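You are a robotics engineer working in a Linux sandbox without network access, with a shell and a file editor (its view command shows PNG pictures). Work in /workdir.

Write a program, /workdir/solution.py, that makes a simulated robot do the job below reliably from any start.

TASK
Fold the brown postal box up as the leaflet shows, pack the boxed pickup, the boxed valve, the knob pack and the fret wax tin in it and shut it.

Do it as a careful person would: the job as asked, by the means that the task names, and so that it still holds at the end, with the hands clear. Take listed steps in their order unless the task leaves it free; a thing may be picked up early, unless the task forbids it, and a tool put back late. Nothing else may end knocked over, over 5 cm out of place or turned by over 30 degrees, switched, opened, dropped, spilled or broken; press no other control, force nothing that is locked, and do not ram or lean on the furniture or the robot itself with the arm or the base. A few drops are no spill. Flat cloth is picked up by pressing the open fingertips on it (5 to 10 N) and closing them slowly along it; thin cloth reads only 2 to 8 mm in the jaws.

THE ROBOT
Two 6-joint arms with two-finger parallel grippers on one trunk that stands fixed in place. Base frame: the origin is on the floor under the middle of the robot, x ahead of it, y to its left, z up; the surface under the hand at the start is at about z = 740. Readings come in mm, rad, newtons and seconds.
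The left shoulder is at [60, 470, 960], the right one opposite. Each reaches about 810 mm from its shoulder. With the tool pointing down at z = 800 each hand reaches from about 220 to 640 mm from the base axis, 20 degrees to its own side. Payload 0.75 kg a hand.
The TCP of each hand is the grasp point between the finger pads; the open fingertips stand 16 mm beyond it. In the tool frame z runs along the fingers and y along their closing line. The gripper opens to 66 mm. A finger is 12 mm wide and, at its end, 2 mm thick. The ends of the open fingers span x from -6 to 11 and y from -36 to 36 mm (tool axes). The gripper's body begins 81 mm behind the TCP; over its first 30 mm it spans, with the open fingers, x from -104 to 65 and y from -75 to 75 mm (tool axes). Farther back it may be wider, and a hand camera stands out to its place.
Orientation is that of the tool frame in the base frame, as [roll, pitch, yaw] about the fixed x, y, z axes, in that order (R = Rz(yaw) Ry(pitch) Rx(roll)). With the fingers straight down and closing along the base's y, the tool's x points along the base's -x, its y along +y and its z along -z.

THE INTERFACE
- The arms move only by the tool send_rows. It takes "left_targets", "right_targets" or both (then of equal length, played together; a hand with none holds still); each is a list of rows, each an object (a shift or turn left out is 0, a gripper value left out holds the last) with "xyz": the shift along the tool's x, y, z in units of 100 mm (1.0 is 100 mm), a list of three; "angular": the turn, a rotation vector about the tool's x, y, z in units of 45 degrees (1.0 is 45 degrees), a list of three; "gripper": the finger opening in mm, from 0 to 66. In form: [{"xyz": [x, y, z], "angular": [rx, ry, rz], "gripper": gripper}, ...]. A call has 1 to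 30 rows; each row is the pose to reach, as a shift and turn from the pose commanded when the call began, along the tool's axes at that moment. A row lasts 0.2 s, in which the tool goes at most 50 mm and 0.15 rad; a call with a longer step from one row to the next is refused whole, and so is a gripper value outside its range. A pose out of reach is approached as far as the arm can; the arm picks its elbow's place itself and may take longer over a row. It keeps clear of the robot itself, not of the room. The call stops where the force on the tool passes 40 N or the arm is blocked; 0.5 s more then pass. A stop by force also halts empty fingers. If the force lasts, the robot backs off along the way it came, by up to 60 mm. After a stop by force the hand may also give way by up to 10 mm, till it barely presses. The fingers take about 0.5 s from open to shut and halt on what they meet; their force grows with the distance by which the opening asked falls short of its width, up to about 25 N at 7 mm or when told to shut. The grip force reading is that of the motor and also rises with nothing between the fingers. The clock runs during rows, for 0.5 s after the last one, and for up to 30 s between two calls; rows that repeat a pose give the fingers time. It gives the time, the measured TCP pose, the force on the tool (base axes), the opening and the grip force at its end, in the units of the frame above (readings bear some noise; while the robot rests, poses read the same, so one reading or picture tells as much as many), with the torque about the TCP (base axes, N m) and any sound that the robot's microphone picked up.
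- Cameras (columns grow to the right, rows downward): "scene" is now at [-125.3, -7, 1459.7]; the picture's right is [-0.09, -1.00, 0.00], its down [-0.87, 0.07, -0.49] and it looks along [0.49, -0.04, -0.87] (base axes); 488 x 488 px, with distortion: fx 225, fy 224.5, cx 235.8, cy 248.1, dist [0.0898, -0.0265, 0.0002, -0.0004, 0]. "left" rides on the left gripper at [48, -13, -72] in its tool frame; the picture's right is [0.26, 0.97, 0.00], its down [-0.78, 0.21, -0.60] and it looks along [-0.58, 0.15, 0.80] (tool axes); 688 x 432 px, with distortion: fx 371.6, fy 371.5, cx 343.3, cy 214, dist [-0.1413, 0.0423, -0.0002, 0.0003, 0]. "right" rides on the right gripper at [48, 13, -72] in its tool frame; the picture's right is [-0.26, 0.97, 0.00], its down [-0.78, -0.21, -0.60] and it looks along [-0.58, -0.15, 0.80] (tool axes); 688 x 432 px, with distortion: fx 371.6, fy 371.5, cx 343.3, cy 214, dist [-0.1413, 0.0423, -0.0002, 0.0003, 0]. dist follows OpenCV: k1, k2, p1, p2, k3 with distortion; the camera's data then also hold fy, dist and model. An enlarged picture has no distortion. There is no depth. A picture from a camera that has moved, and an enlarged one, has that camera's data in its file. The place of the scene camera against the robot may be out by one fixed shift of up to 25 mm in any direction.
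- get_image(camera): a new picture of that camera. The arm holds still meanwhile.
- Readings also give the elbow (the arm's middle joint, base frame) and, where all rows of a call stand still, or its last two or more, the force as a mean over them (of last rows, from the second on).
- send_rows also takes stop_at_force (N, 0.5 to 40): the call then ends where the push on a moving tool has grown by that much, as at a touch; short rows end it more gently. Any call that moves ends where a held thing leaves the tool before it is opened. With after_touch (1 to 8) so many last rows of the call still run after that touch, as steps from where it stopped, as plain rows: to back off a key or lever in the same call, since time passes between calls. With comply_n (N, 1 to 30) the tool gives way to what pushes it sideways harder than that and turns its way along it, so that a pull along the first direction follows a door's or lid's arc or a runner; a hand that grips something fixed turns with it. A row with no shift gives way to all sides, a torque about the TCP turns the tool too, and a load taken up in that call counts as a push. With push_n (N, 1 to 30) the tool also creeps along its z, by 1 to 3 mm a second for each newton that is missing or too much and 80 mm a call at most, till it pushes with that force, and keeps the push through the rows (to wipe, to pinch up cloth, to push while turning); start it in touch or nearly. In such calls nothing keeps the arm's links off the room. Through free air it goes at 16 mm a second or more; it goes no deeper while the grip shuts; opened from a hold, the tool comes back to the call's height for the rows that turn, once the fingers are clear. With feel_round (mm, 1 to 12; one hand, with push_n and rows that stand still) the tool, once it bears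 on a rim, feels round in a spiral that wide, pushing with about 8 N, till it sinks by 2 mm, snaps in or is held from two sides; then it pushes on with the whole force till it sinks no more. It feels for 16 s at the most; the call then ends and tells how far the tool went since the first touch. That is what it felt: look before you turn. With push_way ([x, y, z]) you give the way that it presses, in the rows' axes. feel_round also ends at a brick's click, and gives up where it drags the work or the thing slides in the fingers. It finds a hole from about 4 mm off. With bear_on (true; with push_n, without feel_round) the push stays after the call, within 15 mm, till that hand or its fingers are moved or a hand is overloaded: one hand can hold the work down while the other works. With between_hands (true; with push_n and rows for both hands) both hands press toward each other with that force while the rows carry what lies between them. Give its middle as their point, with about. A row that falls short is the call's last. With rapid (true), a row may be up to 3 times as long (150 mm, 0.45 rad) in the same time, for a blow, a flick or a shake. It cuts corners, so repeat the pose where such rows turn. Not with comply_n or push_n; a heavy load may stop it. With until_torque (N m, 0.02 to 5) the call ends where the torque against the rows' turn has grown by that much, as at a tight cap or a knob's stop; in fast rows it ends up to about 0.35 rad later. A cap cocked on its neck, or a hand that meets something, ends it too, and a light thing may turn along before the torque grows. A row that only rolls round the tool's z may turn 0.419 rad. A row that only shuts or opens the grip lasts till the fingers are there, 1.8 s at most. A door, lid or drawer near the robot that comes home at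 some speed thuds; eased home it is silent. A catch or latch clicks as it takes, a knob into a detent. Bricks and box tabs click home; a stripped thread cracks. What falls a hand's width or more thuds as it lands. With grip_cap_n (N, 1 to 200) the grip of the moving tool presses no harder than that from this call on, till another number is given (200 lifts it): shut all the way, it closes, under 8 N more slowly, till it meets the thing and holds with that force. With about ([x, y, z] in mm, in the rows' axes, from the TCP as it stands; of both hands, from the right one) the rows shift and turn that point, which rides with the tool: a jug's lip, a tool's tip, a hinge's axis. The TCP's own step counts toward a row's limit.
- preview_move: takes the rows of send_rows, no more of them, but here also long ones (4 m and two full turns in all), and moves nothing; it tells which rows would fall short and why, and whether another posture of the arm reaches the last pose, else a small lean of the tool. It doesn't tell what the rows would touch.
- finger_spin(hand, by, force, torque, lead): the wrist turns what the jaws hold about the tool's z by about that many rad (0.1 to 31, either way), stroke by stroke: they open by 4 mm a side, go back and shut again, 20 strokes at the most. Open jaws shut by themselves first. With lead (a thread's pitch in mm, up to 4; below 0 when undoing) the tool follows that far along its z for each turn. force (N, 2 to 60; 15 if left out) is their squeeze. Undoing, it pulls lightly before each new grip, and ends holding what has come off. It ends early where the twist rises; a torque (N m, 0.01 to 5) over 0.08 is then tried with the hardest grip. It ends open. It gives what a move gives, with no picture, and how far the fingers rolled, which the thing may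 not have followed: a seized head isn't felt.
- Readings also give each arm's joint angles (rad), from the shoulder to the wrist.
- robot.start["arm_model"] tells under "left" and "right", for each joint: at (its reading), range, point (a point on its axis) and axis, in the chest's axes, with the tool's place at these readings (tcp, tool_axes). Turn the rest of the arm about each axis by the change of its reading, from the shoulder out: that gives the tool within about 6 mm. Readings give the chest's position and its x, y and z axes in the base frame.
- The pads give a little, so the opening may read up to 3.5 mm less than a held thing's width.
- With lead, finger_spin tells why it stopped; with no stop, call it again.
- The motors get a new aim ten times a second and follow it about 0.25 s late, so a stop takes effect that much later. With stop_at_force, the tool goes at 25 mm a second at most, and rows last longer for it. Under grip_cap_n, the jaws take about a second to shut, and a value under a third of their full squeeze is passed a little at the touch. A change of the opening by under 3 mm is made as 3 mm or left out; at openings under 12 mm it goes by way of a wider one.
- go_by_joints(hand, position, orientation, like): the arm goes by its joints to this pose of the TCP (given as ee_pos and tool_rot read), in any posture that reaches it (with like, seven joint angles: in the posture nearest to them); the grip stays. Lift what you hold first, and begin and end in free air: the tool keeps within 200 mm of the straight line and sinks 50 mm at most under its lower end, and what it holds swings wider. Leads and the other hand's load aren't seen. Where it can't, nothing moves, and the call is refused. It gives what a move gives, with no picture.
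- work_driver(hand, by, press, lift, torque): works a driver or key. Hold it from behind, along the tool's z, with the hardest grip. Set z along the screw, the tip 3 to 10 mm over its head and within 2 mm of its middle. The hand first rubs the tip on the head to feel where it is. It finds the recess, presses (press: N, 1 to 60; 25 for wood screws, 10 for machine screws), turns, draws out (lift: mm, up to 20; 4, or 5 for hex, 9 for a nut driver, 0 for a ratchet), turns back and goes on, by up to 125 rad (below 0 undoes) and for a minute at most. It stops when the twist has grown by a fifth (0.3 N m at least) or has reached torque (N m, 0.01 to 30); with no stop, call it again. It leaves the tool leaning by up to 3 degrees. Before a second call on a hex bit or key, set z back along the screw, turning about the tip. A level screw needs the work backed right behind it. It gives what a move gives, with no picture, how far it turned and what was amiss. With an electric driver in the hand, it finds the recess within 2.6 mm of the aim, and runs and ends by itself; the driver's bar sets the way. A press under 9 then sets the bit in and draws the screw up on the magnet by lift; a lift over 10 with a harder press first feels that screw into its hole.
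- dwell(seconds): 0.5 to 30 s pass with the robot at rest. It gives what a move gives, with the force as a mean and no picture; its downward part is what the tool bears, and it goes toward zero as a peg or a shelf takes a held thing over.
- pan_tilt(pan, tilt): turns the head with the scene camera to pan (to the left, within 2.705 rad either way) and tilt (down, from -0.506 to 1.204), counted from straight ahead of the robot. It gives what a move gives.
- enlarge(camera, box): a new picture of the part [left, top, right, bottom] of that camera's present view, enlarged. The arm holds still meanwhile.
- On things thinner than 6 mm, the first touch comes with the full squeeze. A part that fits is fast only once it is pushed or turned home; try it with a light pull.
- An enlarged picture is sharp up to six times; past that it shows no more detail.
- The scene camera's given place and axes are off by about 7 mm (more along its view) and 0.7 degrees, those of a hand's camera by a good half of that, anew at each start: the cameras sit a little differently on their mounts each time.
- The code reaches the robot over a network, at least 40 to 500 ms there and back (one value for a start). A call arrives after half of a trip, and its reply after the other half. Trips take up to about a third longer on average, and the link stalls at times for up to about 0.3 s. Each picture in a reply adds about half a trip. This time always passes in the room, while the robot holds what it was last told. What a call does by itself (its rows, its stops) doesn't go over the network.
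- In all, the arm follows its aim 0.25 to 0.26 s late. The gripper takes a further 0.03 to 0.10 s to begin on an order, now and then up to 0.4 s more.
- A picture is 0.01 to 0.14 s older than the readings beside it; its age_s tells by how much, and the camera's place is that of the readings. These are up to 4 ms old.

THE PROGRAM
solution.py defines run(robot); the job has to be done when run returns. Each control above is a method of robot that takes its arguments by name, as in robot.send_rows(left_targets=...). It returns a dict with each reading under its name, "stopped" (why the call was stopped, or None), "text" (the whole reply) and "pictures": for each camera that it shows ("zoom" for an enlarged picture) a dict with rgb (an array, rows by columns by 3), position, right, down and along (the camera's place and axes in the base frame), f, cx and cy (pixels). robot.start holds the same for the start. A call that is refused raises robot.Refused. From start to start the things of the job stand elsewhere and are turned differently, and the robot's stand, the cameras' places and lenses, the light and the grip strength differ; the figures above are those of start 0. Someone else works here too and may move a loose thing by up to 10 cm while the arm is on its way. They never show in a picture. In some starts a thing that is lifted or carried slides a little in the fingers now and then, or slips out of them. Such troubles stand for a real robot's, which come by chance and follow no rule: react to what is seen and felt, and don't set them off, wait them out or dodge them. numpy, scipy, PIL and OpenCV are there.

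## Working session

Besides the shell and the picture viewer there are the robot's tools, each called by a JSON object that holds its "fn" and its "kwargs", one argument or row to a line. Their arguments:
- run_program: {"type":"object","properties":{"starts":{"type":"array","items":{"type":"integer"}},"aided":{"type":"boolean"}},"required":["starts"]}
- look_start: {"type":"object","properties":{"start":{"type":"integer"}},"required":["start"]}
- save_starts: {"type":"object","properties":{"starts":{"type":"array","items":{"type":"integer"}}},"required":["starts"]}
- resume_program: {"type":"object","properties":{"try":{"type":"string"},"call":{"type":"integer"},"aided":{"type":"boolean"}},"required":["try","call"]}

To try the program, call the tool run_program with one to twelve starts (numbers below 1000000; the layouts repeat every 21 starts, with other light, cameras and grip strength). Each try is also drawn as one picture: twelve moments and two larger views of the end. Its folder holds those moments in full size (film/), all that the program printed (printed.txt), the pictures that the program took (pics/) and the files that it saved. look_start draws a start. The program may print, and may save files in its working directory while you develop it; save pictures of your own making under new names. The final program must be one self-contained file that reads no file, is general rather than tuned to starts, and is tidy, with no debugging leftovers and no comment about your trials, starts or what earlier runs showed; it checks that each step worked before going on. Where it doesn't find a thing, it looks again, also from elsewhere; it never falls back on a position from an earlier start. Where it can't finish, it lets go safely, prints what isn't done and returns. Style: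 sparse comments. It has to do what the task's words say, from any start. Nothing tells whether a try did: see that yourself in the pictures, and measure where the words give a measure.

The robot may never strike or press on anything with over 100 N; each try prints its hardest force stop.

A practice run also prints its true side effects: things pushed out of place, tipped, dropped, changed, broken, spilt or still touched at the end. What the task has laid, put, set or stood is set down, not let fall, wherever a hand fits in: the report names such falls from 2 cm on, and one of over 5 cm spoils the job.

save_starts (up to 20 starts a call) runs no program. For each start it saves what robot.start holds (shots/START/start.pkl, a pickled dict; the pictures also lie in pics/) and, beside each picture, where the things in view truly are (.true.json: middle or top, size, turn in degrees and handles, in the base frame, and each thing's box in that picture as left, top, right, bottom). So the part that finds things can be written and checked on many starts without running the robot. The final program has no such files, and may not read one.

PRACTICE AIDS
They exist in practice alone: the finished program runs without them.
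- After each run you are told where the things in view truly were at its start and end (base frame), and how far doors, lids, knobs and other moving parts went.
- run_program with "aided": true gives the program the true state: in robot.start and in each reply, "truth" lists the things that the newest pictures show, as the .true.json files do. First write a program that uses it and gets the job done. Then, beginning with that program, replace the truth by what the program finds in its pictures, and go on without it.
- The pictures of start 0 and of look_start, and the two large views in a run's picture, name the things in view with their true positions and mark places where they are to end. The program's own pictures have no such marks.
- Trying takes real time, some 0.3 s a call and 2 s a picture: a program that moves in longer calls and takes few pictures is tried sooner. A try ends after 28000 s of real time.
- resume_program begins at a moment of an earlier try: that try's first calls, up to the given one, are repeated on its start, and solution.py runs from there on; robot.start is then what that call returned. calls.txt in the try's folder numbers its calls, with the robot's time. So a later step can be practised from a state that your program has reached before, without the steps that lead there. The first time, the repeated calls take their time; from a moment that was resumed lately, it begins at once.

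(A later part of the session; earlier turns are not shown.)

```bash
cd /workdir; cat src/p5_fold.py
```

```text
class Job(Packer):
    """The folds, in the leaflet's order."""

    def scoop(self, hand, panel, hinge, radius, tool, push, top):
        """Lift an edge that lies flat, `radius` from `hinge`, by pushing on it with the inside of an open finger."""
        other, way = self.pinned[0], self.box.parts[panel].way
        pin, firm = self.pose(other), self.pose(other).but(push=-18 * UP)

        def ray(angle):
            return out * cosd(angle) + UP * sind(angle)

        for tries in range(2 * TRIES):
            if self.box.spot(panel, {}, *(hinge + radius * np.array(way)), 0)[2] > TABLE + 8:
                return
            crease, out = self.box.p(*hinge, 0), self.box.d(*way, 0)
            start, edge = (one_finger(crease + r * out, tool(0), out, 60) for r in (radius + 6, radius))
            if not tries:
                self.reach(hand, start.but(8 * UP))
            down = -4 * UP
            self.move({hand: [start, start.but(push=down), edge.but(push=down), edge.but(push=down - push * out)],
                       other: [pin, firm, firm, firm.but(push=firm.push + 0.8 * push * out)]}, step=3, hold=1)
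            felt = crease + out * ((self.tip(hand) - crease) @ out - radius)
            arc = [start.but(p=felt + radius * ray(a), R=tool(max(0, a - 7)), push=2 * ray(a + 90) - push * ray(a))
                   for a in (3, 6, 10, *np.linspace(15, top, 7))]
            self.move({hand: arc}, step=5, turn=0.06)
            high, loaded = self.pose(hand).slack(), self.opening(hand)
            away = [high.but(p=felt + (radius + 3) * ray(top)), high.but(p=felt + (radius + 9) * ray(top - 5)),
                    start.but(p=felt + (radius + 12) * ray(top - 18)), start.but(p=crease + (radius + 9) * ray(8))]
            self.move({hand: away, other: pin}, step=8, turn=0.06)
            angle = self.see_box(doubts={panel: range(0, 60, 4)}).angles[panel]
            if loaded > self.opening(hand) + 0.9:
                self.box = self.box.but({panel: max(angle, 14)})
        raise Failed('the edge slips off the finger')

    def fold_side(self, sx):
        front, back = self.box.hands
        crease, (depth, y) = ('side', sx), (21.3, -10) if sx > 0 else (22.3, 15)
        doubts = {crease: range(0, 100, 8), **{('ear', sx, sy): range(-45, 1, 5) for sy in (-1, 1)}}
        self.pin(back, -72 if sx > 0 else 58, y + 35)
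        angle = self.inspect(front, doubts)[crease] if crease in self.box.angles else 0
        for _ in range(TRIES):
            self.scoop(front, crease, (sx * SIDE, y), 53, push=9, top=44, tool=lambda a: self.box.tool(
                180, *((24 + a / 5, 6 - 0.7 * a) if sx < 0 else (44 - 0.3 * a, 0.7 * a - 3))))
            box = self.box
            out, R = box.d(sx, 0, 0), box.tool(180, 18, 8) if sx < 0 else box.tool(180, 42, -3)

            def at(x, z):
                return one_finger(box.p(sx * (SIDE + x), -50, z), R, out, 60)

            def behind(a):
                return at(42 * cosd(a) + 1.5 * sind(a), 1.5 + 42 * sind(a) - 1.5 * cosd(a))

            from_below = [at(61, 10)] + [at(53 * cosd(a), 53 * sind(a) - 9.5) for a in (15, 25, 35, 45, 55, 65)]
            way = from_below if angle < 65 else [at(38, 42)]
            self.reach(front, way[0], 70)
            self.move({front: way + [behind(a) for a in (80, 95, 110, 125, 137)]}, step=7, hold=1)
            over = 137
            for _ in range(6):
                over += np.clip(2 * (self.tip(front)[2] - TABLE - depth), -8, 10)
                self.move({front: behind(over)}, step=4, hold=12)
            self.box = box.but({crease: 87, **{('ear', sx, sy): -17 for sy in (-1, 1)}})
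            self.move({front: [behind(a) for a in (145, 125, 105, 85)] + [at(45, 42)]}, step=12, hold=1)
            angle = self.inspect(front, doubts)[crease]
            if angle > 85:
                return
            depth -= 1.2 * (angle > 65)
        raise Failed(f'a side stands at {angle:.0f} degrees')

    def fold_ear(self, sx, sy):
        hand, other = self.box.hands[::-sy]
        crease, over = ('ear', sx, sy), 152 if sy < 0 else 148
        doubts = {('side', sx): range(72, 92, 4), crease: range(-40, 100, 10)}
        self.place = TRAY_PLACE
        self.pin(other, 0, 58 if sy < 0 else -50)
        angle = (self.inspect(hand, doubts) if self.box.angles[crease] > 0 else self.box.angles)[crease]
        for _ in range(TRIES):
            box = self.box.but({('side', sx): 85})
            out, R = box.d(sx, 0, 0), box.tool(90 - 90 * sy, 25 if sx < 0 else 38)

            def touch(a, r, z, gap, side, off=0):
                p = box.spot(crease, {crease: a}, sx * (SIDE + z), sy * (EAR + r), -off)
                return one_finger(p, R, side * out, gap)

            if angle < 32:
                way = [touch(a, 42, 16, 48, 1) for a in (-10, 5, 20, 40, 60, 80, 100) if a > angle]
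                self.reach(hand, touch(angle - 15, 46, 16, 66, 1, 20), 70)
                self.move({hand: [touch(angle, 42, 16, 52, 1, 4)] + way}, step=7, hold=1)
                self.move({hand: [touch(a, 42, 16, 48, 1) for a in (80, 60, 40)] + [touch(22, 46, 16, 56, 1)]}, step=12)
                self.box = self.box.but({crease: 48})
            way = [touch(a, 42, 18, 66, -1) for a in (40, 60, 80, 100, 120, 135, over)]
            wall = box.spot(('side', sx), {}, sx * (SIDE + 40), 0, 0)
            self.reach(hand, touch(12, 46, 18, 60, -1), 62)
            self.move({hand: way + [touch(over, 42, 18, (wall - way[-1].p) @ out, -1)]}, step=7, hold=1)
            self.wait(15)
            self.box = self.box.but({('side', sx): 80, crease: 88})
            self.move({hand: way[:1:-1] + [touch(70, 44, 20, 66, -1)]}, step=10)
            angle = self.inspect(hand, doubts)[crease]
            if angle > 62:
                self.box = self.box.but({crease: 88})
                return
        raise Failed(f'an ear stands at {angle:.0f} degrees')

    def nudge_sides(self):
        """Creases have some play; leave both sides at the upright end of it."""
        front, back = self.box.hands
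        self.pin(front, 0, -50)
        for sx in (1, -1):
            R = self.box.tool(0, 25 if sx < 0 else 38)
            way = [one_finger(self.box.p(sx * x, 30, 42), R, self.box.d(sx, 0, 0), 60) for x in (125, 106, 98, 112)]
            self.reach(back, way[0], 75)
            self.move({back: way[1:3]}, step=4, hold=1)
            self.move({back: way[3]})
            self.box = self.box.but({('side', sx): 88})

    def see_front(self):
        doubts = {'front': range(0, 95, 6), 'inner': range(0, 125, 10), 'top': range(0, 95, 10)}
        angles = self.inspect(self.box.hands[0], doubts, y=-130)
        return [angles[crease] for crease in doubts]

    def crease_inner_wall(self, angles):
        """Lift the front edge and break the inner wall's crease between the fingers, so that it rolls when pushed."""
        front, _ = self.box.hands
        self.scoop(front, 'inner', (0, -138), 55.4, lambda a: self.box.tool(-90, 5, min(a, 25) - 8), push=8, top=52)
        box = self.box
        out = box.d(0, -1, 0)

        def spot(wall, roll, r, z=0):
            return box.spot('inner', {'front': wall, 'top': 6, 'inner': roll - 6}, 0, -ROLL - r, z)

        def held(wall, roll, gap=0, r=36, push=0):
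            R = box.tool(-90, 8, wall + roll - 90)
            return Pose(spot(wall, roll, r, 0 if gap else CARD / 2), R, gap, (2, np.sign(R[:, 1] @ out) * gap / 2, 16),
                        -push * (out * cosd(wall + roll) + UP * sind(wall + roll)))

        if sum(angles) < 45:
            blade = one_finger(box.p(0, -200, 2), box.tool(-90, 0, -42), out, 60)
            self.reach(front, blade.but(box.d(0, -4, 12)), 40)
            self.move({front: [blade, blade.but(p=box.p(0, -186, 2))]}, step=5)
            lift = (3, 14, 47), (12, 18, 43), (25, 22, 42), (40, 28, 42), (55, 33, 42), (70, 36, 42), (82, 38, 42)
            self.box, taken = box.but({'front': 35}), held(84, 31)
            way = [blade.but(p=spot(*stage)) for stage in lift]
            self.move({front: way + [held(84, 31, 50, 42), held(84, 31, 14)]}, step=8)
        else:
            taken = held(angles[0], sum(angles[1:]))
            self.reach(front, taken.but(-50 * taken.R[:, 2], grip=44), 130)
            self.move({front: taken.but(grip=44)}, step=8)
        self.move({front: taken}, hold=4)
        self.check_pinch(front)
        # Pressed onto the table, the strip between the two creases stays flat and the outer crease takes the bend.
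        self.move({front: [held(60, 32), held(35, 36), held(15, 42), held(2, 50)]}, step=8)
        self.move({front: [held(0, roll, push=10) for roll in (52, 70, 90, 110)]}, step=5, hold=1)
        self.box = box.but(SPRUNG)
        self.wait(12)
        self.move({front: [held(0, 108), held(15, 90), held(36, 72)]}, step=8)
        self.move({front: self.pose(front).but(grip=30)}, hold=2)

    def check_pinch(self, hand):
        if not 0.7 < self.opening(hand) < 6:
            raise Failed('the card is not between the fingers')

    def check_course(self, limit, *hands):
        if any(np.linalg.norm(self.tip(hand) - self.pose(hand).p) > limit for hand in hands):
            raise Failed('the card is in the way of a finger')

    def roll_front(self):
        """Raise the front wall with one finger while the other rolls the inner wall over the ears."""
        front, _ = self.box.hands
        box = self.box
        inward = box.d(0, 1, 0)

        def under(wall):
            p = box.spot('front', {'front': wall}, 60, -FRONT - 50, 0)
            return one_finger(p, box.tool(-90, -9, -55), -inward, 45)

        def astride(wall, top, inner, tilt):
            p = box.spot('inner', {'front': wall, 'top': top, 'inner': inner}, 60, -177.4, 0)
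            _, y, z = box.local(p)
            gap = ((y + FRONT) * sind(wall) + z * cosd(wall) + CARD / 2) / sind(wall + tilt)
            return one_finger(p, box.tool(-90, -9, -tilt), inward, gap)

        self.reach(front, under(25).but(-42 * inward))
        self.move({front: [under(a) for a in (25, 38, 50, 62, 74, 82, 87)]}, step=7, hold=1)
        for stages in ([(87, 8, 62, 40), (87, 10, 82, 28)],
                       [(87, 15, 105, 16), (87, 22, 122, 8), (88, 36, 126, 6), (89, 55, 118, 6)]):
            self.move({front: [astride(*stage) for stage in stages]}, step=6, hold=5)
            self.check_course(20, front)
            if self.opening(front) > self.pose(front).grip + 9:
                raise Failed('the inner wall is caught')

    def seat_front(self):
        """Squeeze the double wall till its tabs stand over their slots, ease the grip and press them home."""
        front, back = self.box.hands
        self.box = self.box.but(TRAY)
        box = self.see_box()
        clamp = Pose(box.p(60, -78, 24), box.tool(-90, -9, -6), 0, (2, 0, 16))
        press = flank(box.p(-47, -75, 56), box.tool(-90, 0, 68))
        self.heard.clear()
        self.move({front: clamp}, hold=6, grip_cap_n=18)
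        self.move({back: self.rise(back, 73) + [press.but(box.d(0, 55, 52)), press.but(22 * UP)]})
        for squeeze, force in TRIES * [(18, 0), (18, 12), (5, 18), (5, 22), (5, 26), (5, 30)]:
            if self.heard.count('click') >= 2:
                break
            self.move({front: clamp}, hold=2, grip_cap_n=squeeze)
            self.move({back: press.but(push=-force * UP) if force else press.but(7 * UP)}, step=4, hold=12)
        self.move({back: press.but(push=-26 * UP)}, hold=12)
        self.move({back: [press.but(2 * UP), press.but(32 * UP)]}, hold=2)
        self.move({front: clamp.but(grip=60)}, hold=3, grip_cap_n=200)
        self.move({back: press.but(box.d(0, 80, 62))})
        self.park(back)

    def fold_front(self):
        self.pin(self.box.hands[1], 0, 60)
        angles = self.see_front() if 'inner' in self.box.angles else [0, 0, 0]
        if angles[0] < 75 and sum(angles[1:]) < 55:
            self.crease_inner_wall(angles)
            self.see_front()
        self.roll_front()
        self.seat_front()
        if self.see_front()[0] < 84 or 'click' not in self.heard:
            raise Failed('the tabs have not clicked home')
        self.box, self.locked = self.box.but(TRAY), tuple(TRAY)

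    def see_lid(self, *wings):
        doubts = {'back': range(0, 95, 5), 'lid': range(0, 30, 5), **dict.fromkeys(('flap', *wings), range(0, 100, 10))}
        return self.see_box(doubts=doubts).angles

    def raise_back(self):
        front, back = self.box.hands
        if 'flap' not in self.box.angles:
            self.clear_way()
        elif self.see_lid()['back'] > 25:
            return
        self.pin(front, 0, -10, tilt=-20)
        self.scoop(back, 'flap', (0, FLAP), 44.6, lambda a: self.box.tool(-90, 5, 8 - min(a, 25)), push=7, top=52)
        box = self.box
        out = box.d(0, 1, 0)

        def lift(wall, lid, r, tilt):
            p = box.spot('flap', {'back': wall, 'lid': lid, 'flap': 15}, 0, FLAP + r, 0)
            return one_finger(p, box.tool(-90, 0, tilt), out, 60)

        blade = one_finger(box.p(0, 338, 2), box.tool(-90, 0, 42), out, 60)
        self.reach(back, blade.but(box.d(0, 4, 12)), 40)
        self.move({back: [blade, blade.but(p=box.p(0, 320, 2))]}, step=5)
        self.box = box.but({'back': 43, 'lid': 5})
        stages = ((2, 2, 27, 42), (8, 6, 20, 42), (20, 10, 12, 42), (35, 12, 5, 40),
                  (50, 13, 0, 36), (65, 14, 0, 30), (80, 15, 0, 24), (90, 17, 0, 20))
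        self.move({back: [lift(*stage) for stage in stages]}, step=10)
        self.wait(8)
        self.move({back: [lift(75, 12, 0, 26), lift(55, 8, 0, 36), lift(38, 4, 10, 42)]}, step=15)
        self.move({back: self.pose(back).but(box.d(0, 55, 60))})
        if self.see_lid()['back'] < 25:
            raise Failed('the back wall has not come up')

    def fold_wing(self, sx):
        """Take a wing's end between the fingers and roll it over, in the air."""
        front, back = self.box.hands
        self.pin(front, 0, -10, tilt=-20)
        crease, slant, work = ('wing', sx), *((17, 45) if sx > 0 else (11, 42))
        angle = self.see_lid(crease)[crease]
        if angle > 62:
            return
        box, rest = self.box, self.box.angles['back']

        def held(wall, wing, gap=0, away=0, slant=slant):
            R, t = box.but({'back': wall, crease: wing}).placed()[crease]
            axes = tool_axes(R @ (-sx * sind(slant), -cosd(slant), 0), R @ (-cosd(slant), sx * sind(slant), 0))
            return pinch(R @ (sx * 128, 258 + away, CARD / 2) + t, axes, gap)

        self.move({back: [held(rest, angle, 56, 100, 0), held(rest, angle, 56, 40)]})
        self.move({back: held(rest, angle, 56)}, step=8)
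        self.move({back: held(rest, angle)}, hold=4)
        self.check_pinch(back)
        self.move({back: [held(work, a) for a in np.linspace(angle, 147, 9)]}, step=8, turn=0.12, hold=1)
        self.wait(15)
        self.box = box.but({crease: 87})
        self.move({back: [held(work, a) for a in (130, 110, 92)] + [held(rest, 92)]}, step=8, turn=0.12)
        self.move({back: [held(rest, 92, 24, away) for away in (0, 0, 40, 100)]}, step=12)
        if self.see_lid(crease)[crease] <= 62:
            raise Failed('a wing has sprung back')

    def fold_flap(self):
        """Take the flap between the fingers and fold it while laying the lid back, which opens the box for packing."""
        front, back = self.box.hands
        self.pin(front, 0, -10, tilt=-20)
        if self.see_lid()['flap'] < 40:
            self.raise_back()
        box = self.box
        now = np.array([box.angles[crease] for crease in ('back', 'lid', 'flap')])

        def held(angles, gap=0, r=36):
            p = box.spot('flap', dict(zip(('back', 'lid', 'flap'), angles)), -15, FLAP + r)
            return pinch(p, box.tool(-90, 0, 90 - sum(angles)), gap)

        self.move({back: held(now, 50, 75)})
        self.move({back: held(now, 50)}, step=8)
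        self.move({back: held(now)}, hold=4)
        self.check_pinch(back)
        self.move({back: [held(angles) for angles in np.linspace(now, (0, 0, 131), 5)[1:]]}, step=10, hold=1)
        self.wait(15)
        self.box = box.but({'back': 0, 'lid': 0, 'flap': 78})
        ease = [held((0, 0, a)) for a in (115, 98, 82)]
        self.move({back: ease + [held((0, 0, 82), 24, r) for r in (36, 36, 110)]}, step=10)
        if self.inspect(back, {'flap': range(0, 120, 10)}, y=300)['flap'] < 65:
            raise Failed('the flap has sprung back')
        self.locked += 'flap', ('wing', -1), ('wing', 1)

    def shut(self):
        front, back = self.box.hands
        if self.box.angles['back'] > 10 and self.lid_gap() < 8:
            return
        self.pin(front, -55, -77, z=56, tilt=-61, touch=flank)
        box, pin = self.box, self.pose(front)
        flap = box.angles['flap']

        def held(wall, gap=0, r=36):
            p = box.spot('flap', {'back': wall, 'lid': 0}, 0, FLAP + r)
            return pinch(p, box.tool(-90, 0, 90 - flap - wall), gap)

        def push(wall, lid, r=138, tilt=45):
            return shut_tip(box.spot('lid', {'back': wall, 'lid': lid}, 8, LID + r, 0), box.tool(-90, 0, tilt))

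        def tuck(y, z):
            return Pose(box.p(-45, y, z), box.tool(-90, 0, -56), 0, (2, 2 * np.sign(pin.R[2, 1]), 16))

        if box.angles['back'] < 10:
            self.reach(back, held(0, 40, 70))
            self.move({back: held(0, 40)}, step=8)
            self.move({back: held(0)}, hold=4)
            self.check_pinch(back)
            self.move({back: [held(wall) for wall in (12, 25, 37, 48)]}, step=12, hold=6)
            self.box = box.but({'back': 18})
            self.move({back: [held(34), held(18), held(18, 30), held(18, 30), held(18, 30, 80)]}, step=12)
        self.reach(back, push(4, 0, 195), 136)
        self.box = box.but({'back': 55, 'lid': 25})
        stages = ((5, 0), (14, 1), (25, 3), (40, 5), (55, 7), (70, 10), (82, 13), (90, 18),
                  (91, 28), (91, 38), (91, 48), (91, 56))
        self.move({back: [push(*stage) for stage in stages]}, step=10, hold=1)
        self.move({front: [pin.slack(), pin.slack(box.d(0, -3, 6)), tuck(-105, 78)]}, step=8)
        self.pinned = None
        for lid, y, z in ((66, -92, 88), (67, -78, 86), (68, -66, 83), (73, -66, 74), (78, -68, 65)):
            self.move({front: tuck(y, z), back: push(91, lid, tilt=42)}, step=4, hold=1)
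            self.check_course(9, front, back)
        self.move({front: [tuck(-85, 67), tuck(-130, 80)]}, step=8)
        self.move({back: push(91, 85, tilt=39)}, step=8, hold=1)
        self.check_course(9, back)
        self.box = box.but({'back': 89, 'lid': 92, 'flap': 88, ('wing', -1): 88, ('wing', 1): 88})
        for force in (3, 6):
            self.move({back: push(91, 90, tilt=39).but(push=-force * UP)}, step=3, hold=3)
        self.wait(15)
        self.move({back: [push(90, lid, tilt=39) for lid in (86, 78, 65)]}, step=4, hold=3)
        self.aside()
        self.wait(10)
        if self.lid_gap() > 8:
            raise Failed('the lid has come up again')

    def lid_gap(self):
        angles = self.see_box(doubts={'lid': range(0, 100, 5), 'back': range(0, 95, 5)}).angles
        return 180 - angles['back'] - angles['lid']

    def steps(self):
        signs = (1, -1)
        return [('find the box and calibrate', self.prepare),
                ('make room', self.clear_way),
                *[('fold a side up', partial(self.fold_side, sx)) for sx in signs],
                *[('fold an ear in', partial(self.fold_ear, -sx * sy, sy)) for sy in (-1, 1) for sx in signs],
                ('set the sides upright', self.nudge_sides),
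                ('roll the front wall over', self.fold_front),
                ('raise the back wall', self.raise_back),
                *[('fold a wing in', partial(self.fold_wing, sx)) for sx in signs],
                ('fold the flap in', self.fold_flap),
                *[(f'pack the {name}', partial(self.pack, name)) for name in self.items],
                ('shut the lid', self.shut)]

    def attempt(self, name, step):
        for _ in range(TRIES):
            try:
                step()
                return True
            except Failed as trouble:
                print(f'{name}: {trouble}')
            try:
                self.withdraw()
            except Failed as trouble:
                print(f'drawing back: {trouble}')
        return False


def run(robot):
    job = Job(robot)
    steps = job.steps()
    for done, (name, step) in enumerate(steps):
        if not job.attempt(name, step):
            print('Not done:', ', '.join(name for name, _ in steps[done:]))
            return
    print('The box is folded, packed and shut.')
```

```bash
cd /workdir; cat src/p4_job.py
```

```text
# ---------------------------------------------------------------- the job

# Where the box lies for folding its sides and for all later steps: x, and y toward its front wall's hand.
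SIDES_PLACE, TRAY_PLACE = (415.0, 28.0), (402.0, 32.0)
TRIES = 4
# Place in box axes, spin, lean and tilt, for a hand whose shoulder lies toward +Y.
CALIBRATION_POSES = [
    (-40, 60, 260, -90, -15, 15), (-130, 100, 220, -105, -10, 60), (-40, -90, 220, -120, -20, 40),
    (-90, 120, 100, -120, 10, -30), (0, -80, 130, 0, 30, 0), (-100, 250, 100, 0, 0, -20), (30, 270, 100, 45, -10, 10),
    (-40, 240, 130, 0, 20, 60), (30, 320, 80, -30, 50, 20), (-30, 320, 100, -90, -10, 50)]
# Corners of the gripper's rail and of the brackets on it, in tool axes.
HULL = np.array([(x, y, z) for xs, ys, zs in (((-28, 28), (-77, 77), (-81, -125)), ((-111,), (-22, 22), (-94, -150)),
                                              ((66,), (-24, 24), (-68, -95)))
                 for x in xs for y in ys for z in zs], float)
GRASP_LEAN = 22
ALL_ROUND = range(0, 360, 30)
SPRUNG = {'front': 34, 'top': 10, 'inner': 60}
TRAY = {'front': 90, 'top': 90, 'inner': 90, **{('side', sx): 90 for sx in (-1, 1)},
        **{('ear', sx, sy): 90 for sx in (-1, 1) for sy in (-1, 1)}}


def goods():
    return [Item(name, parts, tints, (MAT, BROWN)) for name, parts, tints in (
        ('boxed pickup', block(90, 36, 24), (TEAL,)), ('boxed valve', block(75, 28, 26), (ORANGE,)),
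        ('knob pack', block(60, 42, 22), (WHITE, GREY)), ('fret wax tin', disc(48, 21), (YELLOW,)))]


def one_finger(p, R, side, gap):
    """The inner edge of the tip of the open finger that lies toward `side` is at p."""
    return Pose(p, R, gap, (np.clip(2 - 30 * R[2, 0], -4, 8), np.sign(R[:, 1] @ side) * gap / 2, 16))


def shut_tip(p, R):
    return Pose(p, R, 0, (2, -2 * np.sign(R[2, 1]), 16))


def flank(p, R):
    """The flat outside of the lower of the shut fingers is at p; a tip could stick in a seam."""
    return Pose(p, R, 0, (2, -6.6 * np.sign(R[2, 1]), 6))


def pinch(p, R, gap):
    return Pose(p, R, gap, (2, 0, 9))


def grasp(xy, bearing, lean, side, gap):
    """The wrist leans toward `bearing` and the fingers close across it."""
    toward = np.array([cosd(bearing), sind(bearing), 0])
    R = tool_axes(-UP * cosd(lean) - toward * sind(lean), side * (toward * cosd(lean) - UP * sind(lean)))
    return Pose(np.r_[xy, TABLE + 9], R, gap, (2, 0, 16))


def bearing_of(v):
    return np.degrees(np.arctan2(v[1], v[0]))


def distances(blocked):
    return np.minimum(cv2.distanceTransform((blocked == 0).astype(np.uint8), cv2.DIST_L2, 5), 500) * np.float32(CELL)


class Bench(Rig):
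    """Looking, and the moves that all steps share."""

    def __init__(self, robot):
        super().__init__(robot)
        self.box = Box('postal box', blank(), (BROWN,), (MAT, WHITE))
        self.items = {item.name: item for item in goods()}
        self.packed, self.locked, self.pinned, self.place = {}, (), None, SIDES_PLACE
        self.mat = self.headroom = self.missed_at = None

    def above(self, pose, height):
        if self.box.angles.get('back', 0) > 20:
            height = max(height, np.vstack(self.box.corners())[:, 2].max() + 25 - TABLE)
        return pose.slack(max(0, TABLE + height - pose.p[2]) * UP)

    def rise(self, hand, height):
        pose = self.pose(hand)
        if self.pinned and self.pinned[0] == hand:
            self.pinned = None
        return ([pose.slack(), pose.slack(4 * UP)] if pose.push.any() else []) + [self.above(pose, height)]

    def strain(self, hand, pose):
        """How awkward a pose is: joints near their ends, the gripper near the robot's stand, the leaflet or a wall."""
        q, miss = self.arms[hand].posture(pose)
        hull = pose.tcp + HULL @ pose.R.T
        stand = np.maximum(hull[:, 0] - 182, hull[:, 2] - 833).min()
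        excess = (100 * (q[1] - 1.08), 100 * (0.55 - q[2]), 40 * (abs(q[5]) - 2.5), 40 * (0.35 - abs(q[4])), 30 - stand,
                  (25 - sample(self.headroom, cells(hull), 0).min()) / 3)
        return 10 * miss + np.maximum(excess, 0).sum() + abs(q[5]) / 2

    def easiest(self, hand, poses):
        return min(((self.strain(hand, pose), pose) for pose in poses), key=lambda way: way[0])

    def reach(self, hand, pose, height=100):
        """Go up, across and down."""
        self.move({hand: self.rise(hand, height) + [self.above(pose, height)]})
        self.move({hand: pose})

    def swing(self, hand, pose, height=120):
        self.move({hand: self.rise(hand, height)})
        self.transit({hand: pose}, hold=1)

    def is_aside(self, hand):
        return abs(self.pose(hand).p[1]) > 400 and self.pose(hand).p[2] > TABLE + 200

    def aside(self, *hands):
        for hand in hands or HANDS:
            if not self.is_aside(hand):
                self.swing(hand, self.aside_pose(hand))

    @staticmethod
    def aside_pose(hand):
        return Pose((330, 430 if hand == 'left' else -430, TABLE + 240), DOWN, 66)

    def park(self, hand):
        end = 1 if hand == self.box.hands[1] else -1
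        place = self.work_place()
        pose = self.above(Pose(place.p(0, end * 210, 0), place.tool(-90, 0, end * 15), self.pose(hand).grip), 130)
        if self.is_aside(hand):
            self.transit({hand: pose})
        elif np.linalg.norm(self.pose(hand).tcp - pose.tcp) > 30:
            self.reach(hand, pose)

    def withdraw(self):
        """Let go and back away along the fingers."""
        for hand in HANDS:
            pose = self.pose(hand).slack()
            if pose.p[2] < TABLE + 230:
                loose = pose.but(grip=min(66, self.opening(hand) + 40) if self.opening(hand) > 0.7 else 0)
                away = loose.but(-50 * pose.R[:, 2])
                self.move({hand: [pose, loose, loose, loose, away, self.above(away, 130)]}, step=15, grip_cap_n=200)
        self.pinned = None

    def survey(self):
        """A picture of the whole table with the arms out of the way."""
        self.aside()
        return self.overlook(np.array([(x, y, TABLE) for x in (240, 740) for y in (-590, 540)]))

    def see_box(self, expected=None, doubts=None, hand=None):
        """Find the box again and measure creases: `expected` has their new angles, `doubts` their possible ones."""
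        box = self.box.but(expected)
        shapes = [box] + [box.but({crease: angle}) for crease in doubts or () for angle in doubts[crease]]
        corners = np.vstack([corners for shape in shapes for corners in shape.corners()])
        views = [self.overlook(np.vstack([corners - (60, 60, 0), corners + (60, 60, 0)]))]
        if not self.pinned and not doubts:
            near, far = search(views[0], box, (-3, 0, 3), 10), search(views[0], box, range(-80, 81, 4), 150)
            box = far[1] if far[0] > near[0] + 0.15 else box
        if hand:
            views.append(self.look(hand))
        for crease, angles in (doubts or {}).items():
            box = box.but({crease: best_angle(views, box, crease, angles)})
        seen, deviation = fit(views, box, [crease for crease in box.angles if crease not in self.locked])
        if deviation > 3:
            raise Failed('the box is not seen well')
        self.box = box.but({crease: seen.angles[crease] for crease in (*(expected or ()), *(doubts or ()))},
                           xy=seen.xy, yaw=seen.yaw)
        for crease in doubts or ():
            angle = fluted_angle(views, self.box, crease) if isinstance(crease, tuple) else None
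            if angle is not None:
                self.box = self.box.but({crease: angle})
        return self.box

    def inspect(self, hand, doubts, y=None):
        """Measure the creases from above with a hand's camera."""
        end = 1 if hand == self.box.hands[1] else -1
        self.reach(hand, Pose(self.box.p(0, end * 85 if y is None else y, 170), self.box.tool(90 - 90 * end, 0), 0))
        return self.see_box(doubts=doubts, hand=hand).angles

    def pin(self, hand, x, y, z=3, tilt=None, touch=shut_tip):
        """Hold the box down with shut fingers."""
        if self.pinned == (hand, x, y):
            return
        for other in sorted(HANDS, key=lambda h: self.pose(h).push.any()):
            self.park(other)
        for _ in range(TRIES):
            self.square_up()
            box = self.box
            pose = touch(box.p(x, y, z), box.tool(-90, 0, tilt or (43 if hand == box.hands[1] else -40)))
            self.reach(hand, pose.but(10 * UP - 15 * pose.R[:, 2]))
            if np.linalg.norm(self.see_box().p(x, y, z) - pose.p) < 6:
                self.move({hand: pose.but(8 * UP)}, step=10)
                self.move({hand: [pose, pose.but(push=-10 * UP)]}, step=3, hold=1)
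                if np.linalg.norm(self.see_box().p(x, y, z) - pose.p) < 10:
                    self.pinned = hand, x, y
                    return
            self.park(hand)
        raise Failed('the box does not keep its place')

    def work_place(self):
        x, y = self.place
        return self.box.but(xy=(x, -y * np.sign(np.cos(self.box.yaw))), yaw=np.pi * round(self.box.yaw / np.pi))

    def misplacement(self):
        goal = self.work_place()
        return max(np.linalg.norm(self.box.p(0, y, 0) - goal.p(0, y, 0)) for y in (-FRONT, BACK))

    def square_up(self):
        """Bring the box to where both hands can work on it."""
        for tries in range(TRIES + 1):
            self.see_box()
            if self.misplacement() < (20 if self.locked else 10 if self.place == SIDES_PLACE else 14) + tries:
                return
            self.clear_way()
            self.drag()
        raise Failed('the box does not come to the working place')

    def holds(self):
        """Poses to move the box by: a pinch on the finished front wall, or else a fingertip of each hand on it."""
        box, goal = self.box, self.work_place()
        front, back = box.hands
        if self.locked:
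            return {front: self.easiest(front, [Pose(box.p(x, -EAR, 36), box.tool(-90, lean, -10), 0, (2, 0, 16))
                                                for x in (0, -45) for lean in (0, 20)])[1]}
        holds, ahead = {}, (-20,) if 'inner' in box.angles else (-20, -108, -168)
        for hand, tilt, rows in ((front, -30, ahead), (back, 30, (160, 210, 260, 310))):
            poses = [shut_tip(box.p(np.clip(goal.xy[0] - box.p(0, y, 0)[0], -60, 60), y, 3), goal.tool(-90, lean, tilt))
                     for y in rows for lean in (0, 20)]
            holds[hand] = min(poses, key=lambda pose: self.strain(hand, pose) + max(0, TABLE_EDGE - pose.p[0])
                              - np.linalg.norm(pose.p - box.origin) / 40).but(push=-9 * UP)
        return holds

    def drag(self):
        holds, before = self.holds(), self.box
        loose = {hand: pose.slack(10 * UP) if pose.push.any() else pose.but(grip=44) for hand, pose in holds.items()}
        self.transit({hand: self.above(pose, 100) for hand, pose in loose.items()})
        if np.linalg.norm(self.see_box().xy - before.xy) < 10:
            self.move(loose, step=15)
            self.move({hand: [pose.slack(), pose] for hand, pose in holds.items()}, step=3, hold=4)
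            for _ in range(3):
                box, goal = self.box, self.work_place()
                stages = [box.but(xy=box.xy + (goal.xy - box.xy) * t, yaw=box.yaw + (goal.yaw - box.yaw) * t)
                          for t in np.linspace(0.2, 1, 5)]
                ways = {hand: [box.carried(self.pose(hand), stage, self.locked) for stage in stages] for hand in holds}
                for hand, way in ways.items():
                    pull = -0.6 * holds[hand].push[2] * unit(way[-1].p - self.pose(hand).p)
                    ways[hand] = [pose.but(push=holds[hand].push + pull) for pose in way]
                self.move(ways, step=8, hold=1)
                self.box = goal
                self.see_box()
                if not 5 < self.misplacement() < 45:
                    break
            self.move({hand: self.pose(hand).slack(grip=loose[hand].grip) for hand in holds}, hold=2)
            self.move({hand: self.pose(hand).but(8 * UP) for hand in holds}, step=4)
        self.move({hand: self.rise(hand, 100) for hand in holds})
        for hand in HANDS:
            self.park(hand)

    def prepare(self):
        self.call('pan_tilt', pan=0, tilt=0.9)
        for hand in HANDS:
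            self.arms[hand].calibrate(np.zeros(len(ARM_ERRORS)))
            self.anchor(hand, self.aside_pose(hand).p, DOWN)
            self.settle(hand)
        self.scene, self.scene_errors = View(self.call('get_image', camera='scene')['pictures']['scene']), np.zeros(6)
        score, self.box = search(self.survey(), self.box.but(xy=(450, 0)), range(0, 360, 4), 400)
        if score < 0.9:
            raise Failed('the flat box is not seen')
        before, views = self.see_box(), {hand: [] for hand in HANDS}
        seen_at = search(self.survey(), before, (0,), 130)[1].xy
        for hand, yaw in zip(HANDS, (0, np.pi)):
            frame = self.box.but(xy=(SIDES_PLACE[0], 0), yaw=yaw)
            for pose in CALIBRATION_POSES:
                self.transit({hand: Pose(frame.p(*pose[:3]), frame.tool(*pose[3:]), 66)}, hold=2)
                views[hand].append(self.look(hand))
            self.transit({hand: self.aside_pose(hand)})
        if np.linalg.norm(search(self.survey(), before, (0,), 130)[1].xy - seen_at) > 5:
            raise Failed('the box was moved during the calibration')
        self.box, share = calibrate(self, self.box, self.overlook(np.vstack(self.box.corners())), views)
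        if share < 0.8:
            raise Failed('the pictures of the flat box do not agree')
        off_mat = (self.survey().flat() != MAT).astype(np.uint8)
        off_mat[(GRID[..., 0] < 600) & (abs(GRID[..., 1]) < 500)] = 0
        self.headroom = distances(cv2.morphologyEx(off_mat, cv2.MORPH_OPEN, np.ones((40, 40), np.uint8)))


class Packer(Bench):
    """Finding, moving and packing the four things."""

    def find(self, view, name, within=900):
        item, free = self.items[name], self.headroom > 8
        score, item = search(view, item, (0,) if item.is_round else range(0, 180, 10), within, free)
        score, item = search(view, item, (0,) if item.is_round else (-5, 0, 5), 30, free)
        if score < 0.9:
            return None
        item = fit([view], item, reaches=(6, 4, 3))[0]
        self.items[name] = item.but(yaw=0) if item.is_round else item
        return self.items[name]

    def find_anywhere(self, name):
        view = self.survey()
        self.mat = view.flat() == MAT
        if self.find(view, name, 20) or self.find(view, name):
            return self.items[name]
        for hand, way in zip(HANDS, (1, -1)):
            for y in (400, 220, 20):
                self.swing(hand, grasp((360, way * y), 180, 0, 1, 66).but(230 * UP))
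                if self.find(self.look(hand), name):
                    return self.items[name]
            self.aside(hand)
        raise Failed(f'the {name} is not seen')

    def plan_carry(self, hand, item, xy, bearings):
        """The strain, the grasp and the pose that sets the thing down, for the easiest way to carry it."""
        others = distances(raster([other.corners()[0] for other in self.items.values() if other.name != item.name]))
        ways = []
        for side in (1, -1):
            end_strain, end = self.easiest(hand, [grasp(xy, bearing, GRASP_LEAN, side, 0) for bearing in bearings])
            for turn in range(0, 360, 30 if item.is_round else 180):
                start = grasp(item.xy, np.degrees(item.yaw) + turn, GRASP_LEAN, side, min(66, item.size[1] + 20))
                room = sample(others, cells(start.p + np.outer((-1, 1), start.R[:, 1]) * (start.grip / 2 + 4)), 0).min()
                strain = self.strain(hand, start) + self.strain(hand, self.hover(start)) / 2 + end_strain
                ways.append((strain + max(0, 14 - room) / 2, start, end))
        return min(ways, key=lambda way: way[0])

    @staticmethod
    def hover(pose):
        return pose.but(pose.R @ (20, 0, -60) + 40 * UP, grip=66)

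    def nearer_hand(self, p):
        return 'left' if p[1] > 0 else 'right'

    def aim_at(self, hand, name, pose):
        """Look at a thing from over `pose`; true if it lies where it was thought to."""
        before = self.items[name]
        self.swing(hand, self.hover(pose))
        item = self.find(self.look(hand), name, 130)
        if item:
            return np.linalg.norm(item.xy - before.xy) < 25
        # If the hand's camera misses a thing twice where the scene camera shows it, the latter is trusted.
        missed_at, self.missed_at = self.missed_at, before.xy
        return missed_at is not None and np.linalg.norm(missed_at - before.xy) < 5

    def slide(self, hand, name, xy):
        """Draw a thing toward a place with a fingertip."""
        _, pose = self.easiest(hand, [grasp(self.items[name].xy, bearing, lean, side, 0)
                                      for bearing in ALL_ROUND for lean in (10, 36) for side in (1, -1)])
        if self.aim_at(hand, name, pose):
            item = self.items[name]
            pose = pose.but(p=item.p(0, 0, item.size[2] + 2))
            pressed = pose.but(push=-5 * UP)
            self.move({hand: pose.but(15 * UP)})
            self.move({hand: [pose, pressed, pressed.but(p=np.r_[xy, pose.p[2]])]}, step=6, hold=1)

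    def carry(self, hand, name, goal, height):
        """Take a thing to the place that goal() gives, with one of its bearings."""
        if not self.aim_at(hand, name, self.plan_carry(hand, self.items[name], *goal())[1]):
            return
        strain, start, end = self.plan_carry(hand, self.items[name], *goal())
        if strain > 25 or np.linalg.norm(turn_between(self.pose(hand).R, start.R)) > 0.7:
            return
        self.move({hand: start.but(-40 * start.R[:, 2])})
        self.move({hand: start}, step=10)
        start = start.but(grip=0)
        self.move({hand: start}, hold=4)
        if not self.is_held(hand, self.items[name]):
            self.let_go(hand)
            return
        try:
            self.move({hand: start.but(8 * UP)}, step=4)
            for _ in range(TRIES):
                self.bring(hand, end, height)
                self.see_box()
                end = end.but(p=np.r_[goal()[0], end.p[2]])
                if self.lower(hand, end, height):
                    break
            else:
                raise Failed(f'the {name} finds no room')
        except Failed:
            if self.opening(hand) > 15:
                self.bring(hand, start, height)
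                self.lower(hand, start, height)
                self.let_go(hand)
            raise
        self.let_go(hand)
        self.items[name] = self.items[name].but(xy=end.p[:2])

    def is_held(self, hand, item):
        """True if the fingers have closed across the thing's width, near its middle."""
        score, seen = search(self.look(hand), item, (0,), 50)
        return 15 < self.opening(hand) < item.size[1] + 4 and (score < 0.8 or np.linalg.norm(seen.xy - item.xy) < 14)

    def bring(self, hand, pose, height):
        self.move({hand: self.above(self.pose(hand), height)})
        self.transit({hand: self.above(pose, height)})
        if self.opening(hand) < 15:
            raise Failed('the thing is not in the fingers')

    def lower(self, hand, pose, height):
        """True if the held thing has got all the way down."""
        self.move({hand: self.above(pose, height)})
        self.move({hand: [pose.but(25 * UP), pose.but(2 * UP)]}, step=8, hold=1)
        return self.tip(hand)[2] < pose.p[2] + 16

    def let_go(self, hand):
        pose = self.pose(hand).but(grip=self.opening(hand) + 6)
        self.move({hand: pose}, hold=2)
        self.move({hand: [pose.but(-25 * pose.R[:, 2]), pose.but(50 * UP - 25 * pose.R[:, 2])]}, step=12)

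    def needed_room(self):
        """The part of the table that the box and the hands that fold it take up."""
        goal = self.work_place()
        flat = [np.vstack(replace(box, angles={}).corners()) for box in (self.box, goal)]
        strip = np.array([goal.p(x, y, 0) for x in (-25, 35) for y in (-275, 400)])
        return distances(raster([np.vstack(flat), strip])) < 25

    def parking(self, hand, item):
        shoulder = self.arms[hand].true.points[1, :2]
        own = distances(shadow(item, self.scene.camera[0])) < 12
        free = (self.mat | own | (raster(self.box.corners()) > 0)).astype(np.uint8)
        free = cv2.morphologyEx(free, cv2.MORPH_CLOSE, np.ones((5, 5), np.uint8))
        radius, reach = np.hypot(*item.size[:2]) / 2, np.linalg.norm(GRID[..., :2] - shoulder, axis=-1)
        lack = (np.maximum(radius + 10 - distances(self.needed_room()), 0) + np.maximum(52 - distances(free == 0), 0)
                + np.maximum(abs(reach - 430) - 120, 0))
        return GRID[..., :2].reshape(-1, 2)[np.argmin(30 * lack + np.linalg.norm(GRID[..., :2] - item.xy, axis=-1))]

    def set_aside(self, name):
        """Move a thing to a free place within easy reach."""
        item = self.items[name]
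        hand = self.nearer_hand(item.xy)
        xy = self.parking(hand, item)
        if self.plan_carry(hand, item, xy, ALL_ROUND)[0] > 20:
            self.slide(hand, name, xy)
        else:
            self.carry(hand, name, lambda: (xy, ALL_ROUND), 100 if self.box.angles else 57)

    def clear_way(self):
        names = [name for name in self.items if name not in self.packed]
        for _ in range(4 * TRIES):
            view = self.survey()
            self.mat = view.flat() == MAT
            self.see_box()
            items, room = [self.find(view, name) or self.find_anywhere(name) for name in names], self.needed_room()
            in_the_way = [item for item in items if (raster(item.corners()) & room).any()]
            if not in_the_way:
                return
            self.set_aside(in_the_way[0].name)
        raise Failed('things are still in the way')

    def place_in_box(self, name):
        """A free place for a thing and the fingers. The lid's hand, which reaches farther, fills the nearer part."""
        plans = {'right': ((48, 10), (4, 20), (-44, 35), (-43, -27)),
                 'left': ((-48, 10), (-4, 10), (44, -22), (43, 42))}
        planned = plans[self.box.hands[0]][list(self.items).index(name)]
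        length, width = self.items[name].size[:2] / 2
        spots = np.array([(x, y, 0) for x in np.arange(width - 74, 75 - width, 2)
                          for y in np.arange(max(-30, length - 57), min(45, 75 - length), 2)])
        edge = self.items[name].parts['body'].rim[0][:, (1, 0, 2)] * (1 + 4 / width, 1, 0)
        taken = distances(raster([self.box.origin + corners @ self.box.R.T for corners in self.packed.values()]))
        room = sample(taken, cells(self.box.origin + (spots[:, None] + edge) @ self.box.R.T), 0)
        lack = np.maximum(5 - room, 0).sum(1)
        return self.box.p(*spots[np.argmin(5 * lack + np.linalg.norm(spots[:, :2] - planned, axis=1))])[:2]

    def is_inside(self, item):
        x, y, _ = self.box.local(item.corners()[0]).T
        return abs(x).max() < 86 and y.min() > -62 and y.max() < 80

    def pack(self, name):
        for _ in range(2 * TRIES):
            item = self.find_anywhere(name)
            hand = self.nearer_hand(item.xy)

            def goal():
                return self.place_in_box(name), [bearing_of(self.box.d(0, 1 if hand == self.box.hands[1] else -1, 0))]

            self.see_box()
            if self.is_inside(item):
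                self.packed[name] = self.box.local(item.corners()[0])
                return
            if self.misplacement() > 30:
                self.square_up()
            elif self.plan_carry(hand, item, *goal())[0] > 20:
                self.set_aside(name)
            else:
                self.carry(hand, name, goal, 100)
        raise Failed(f'the {name} is not in the box')
```

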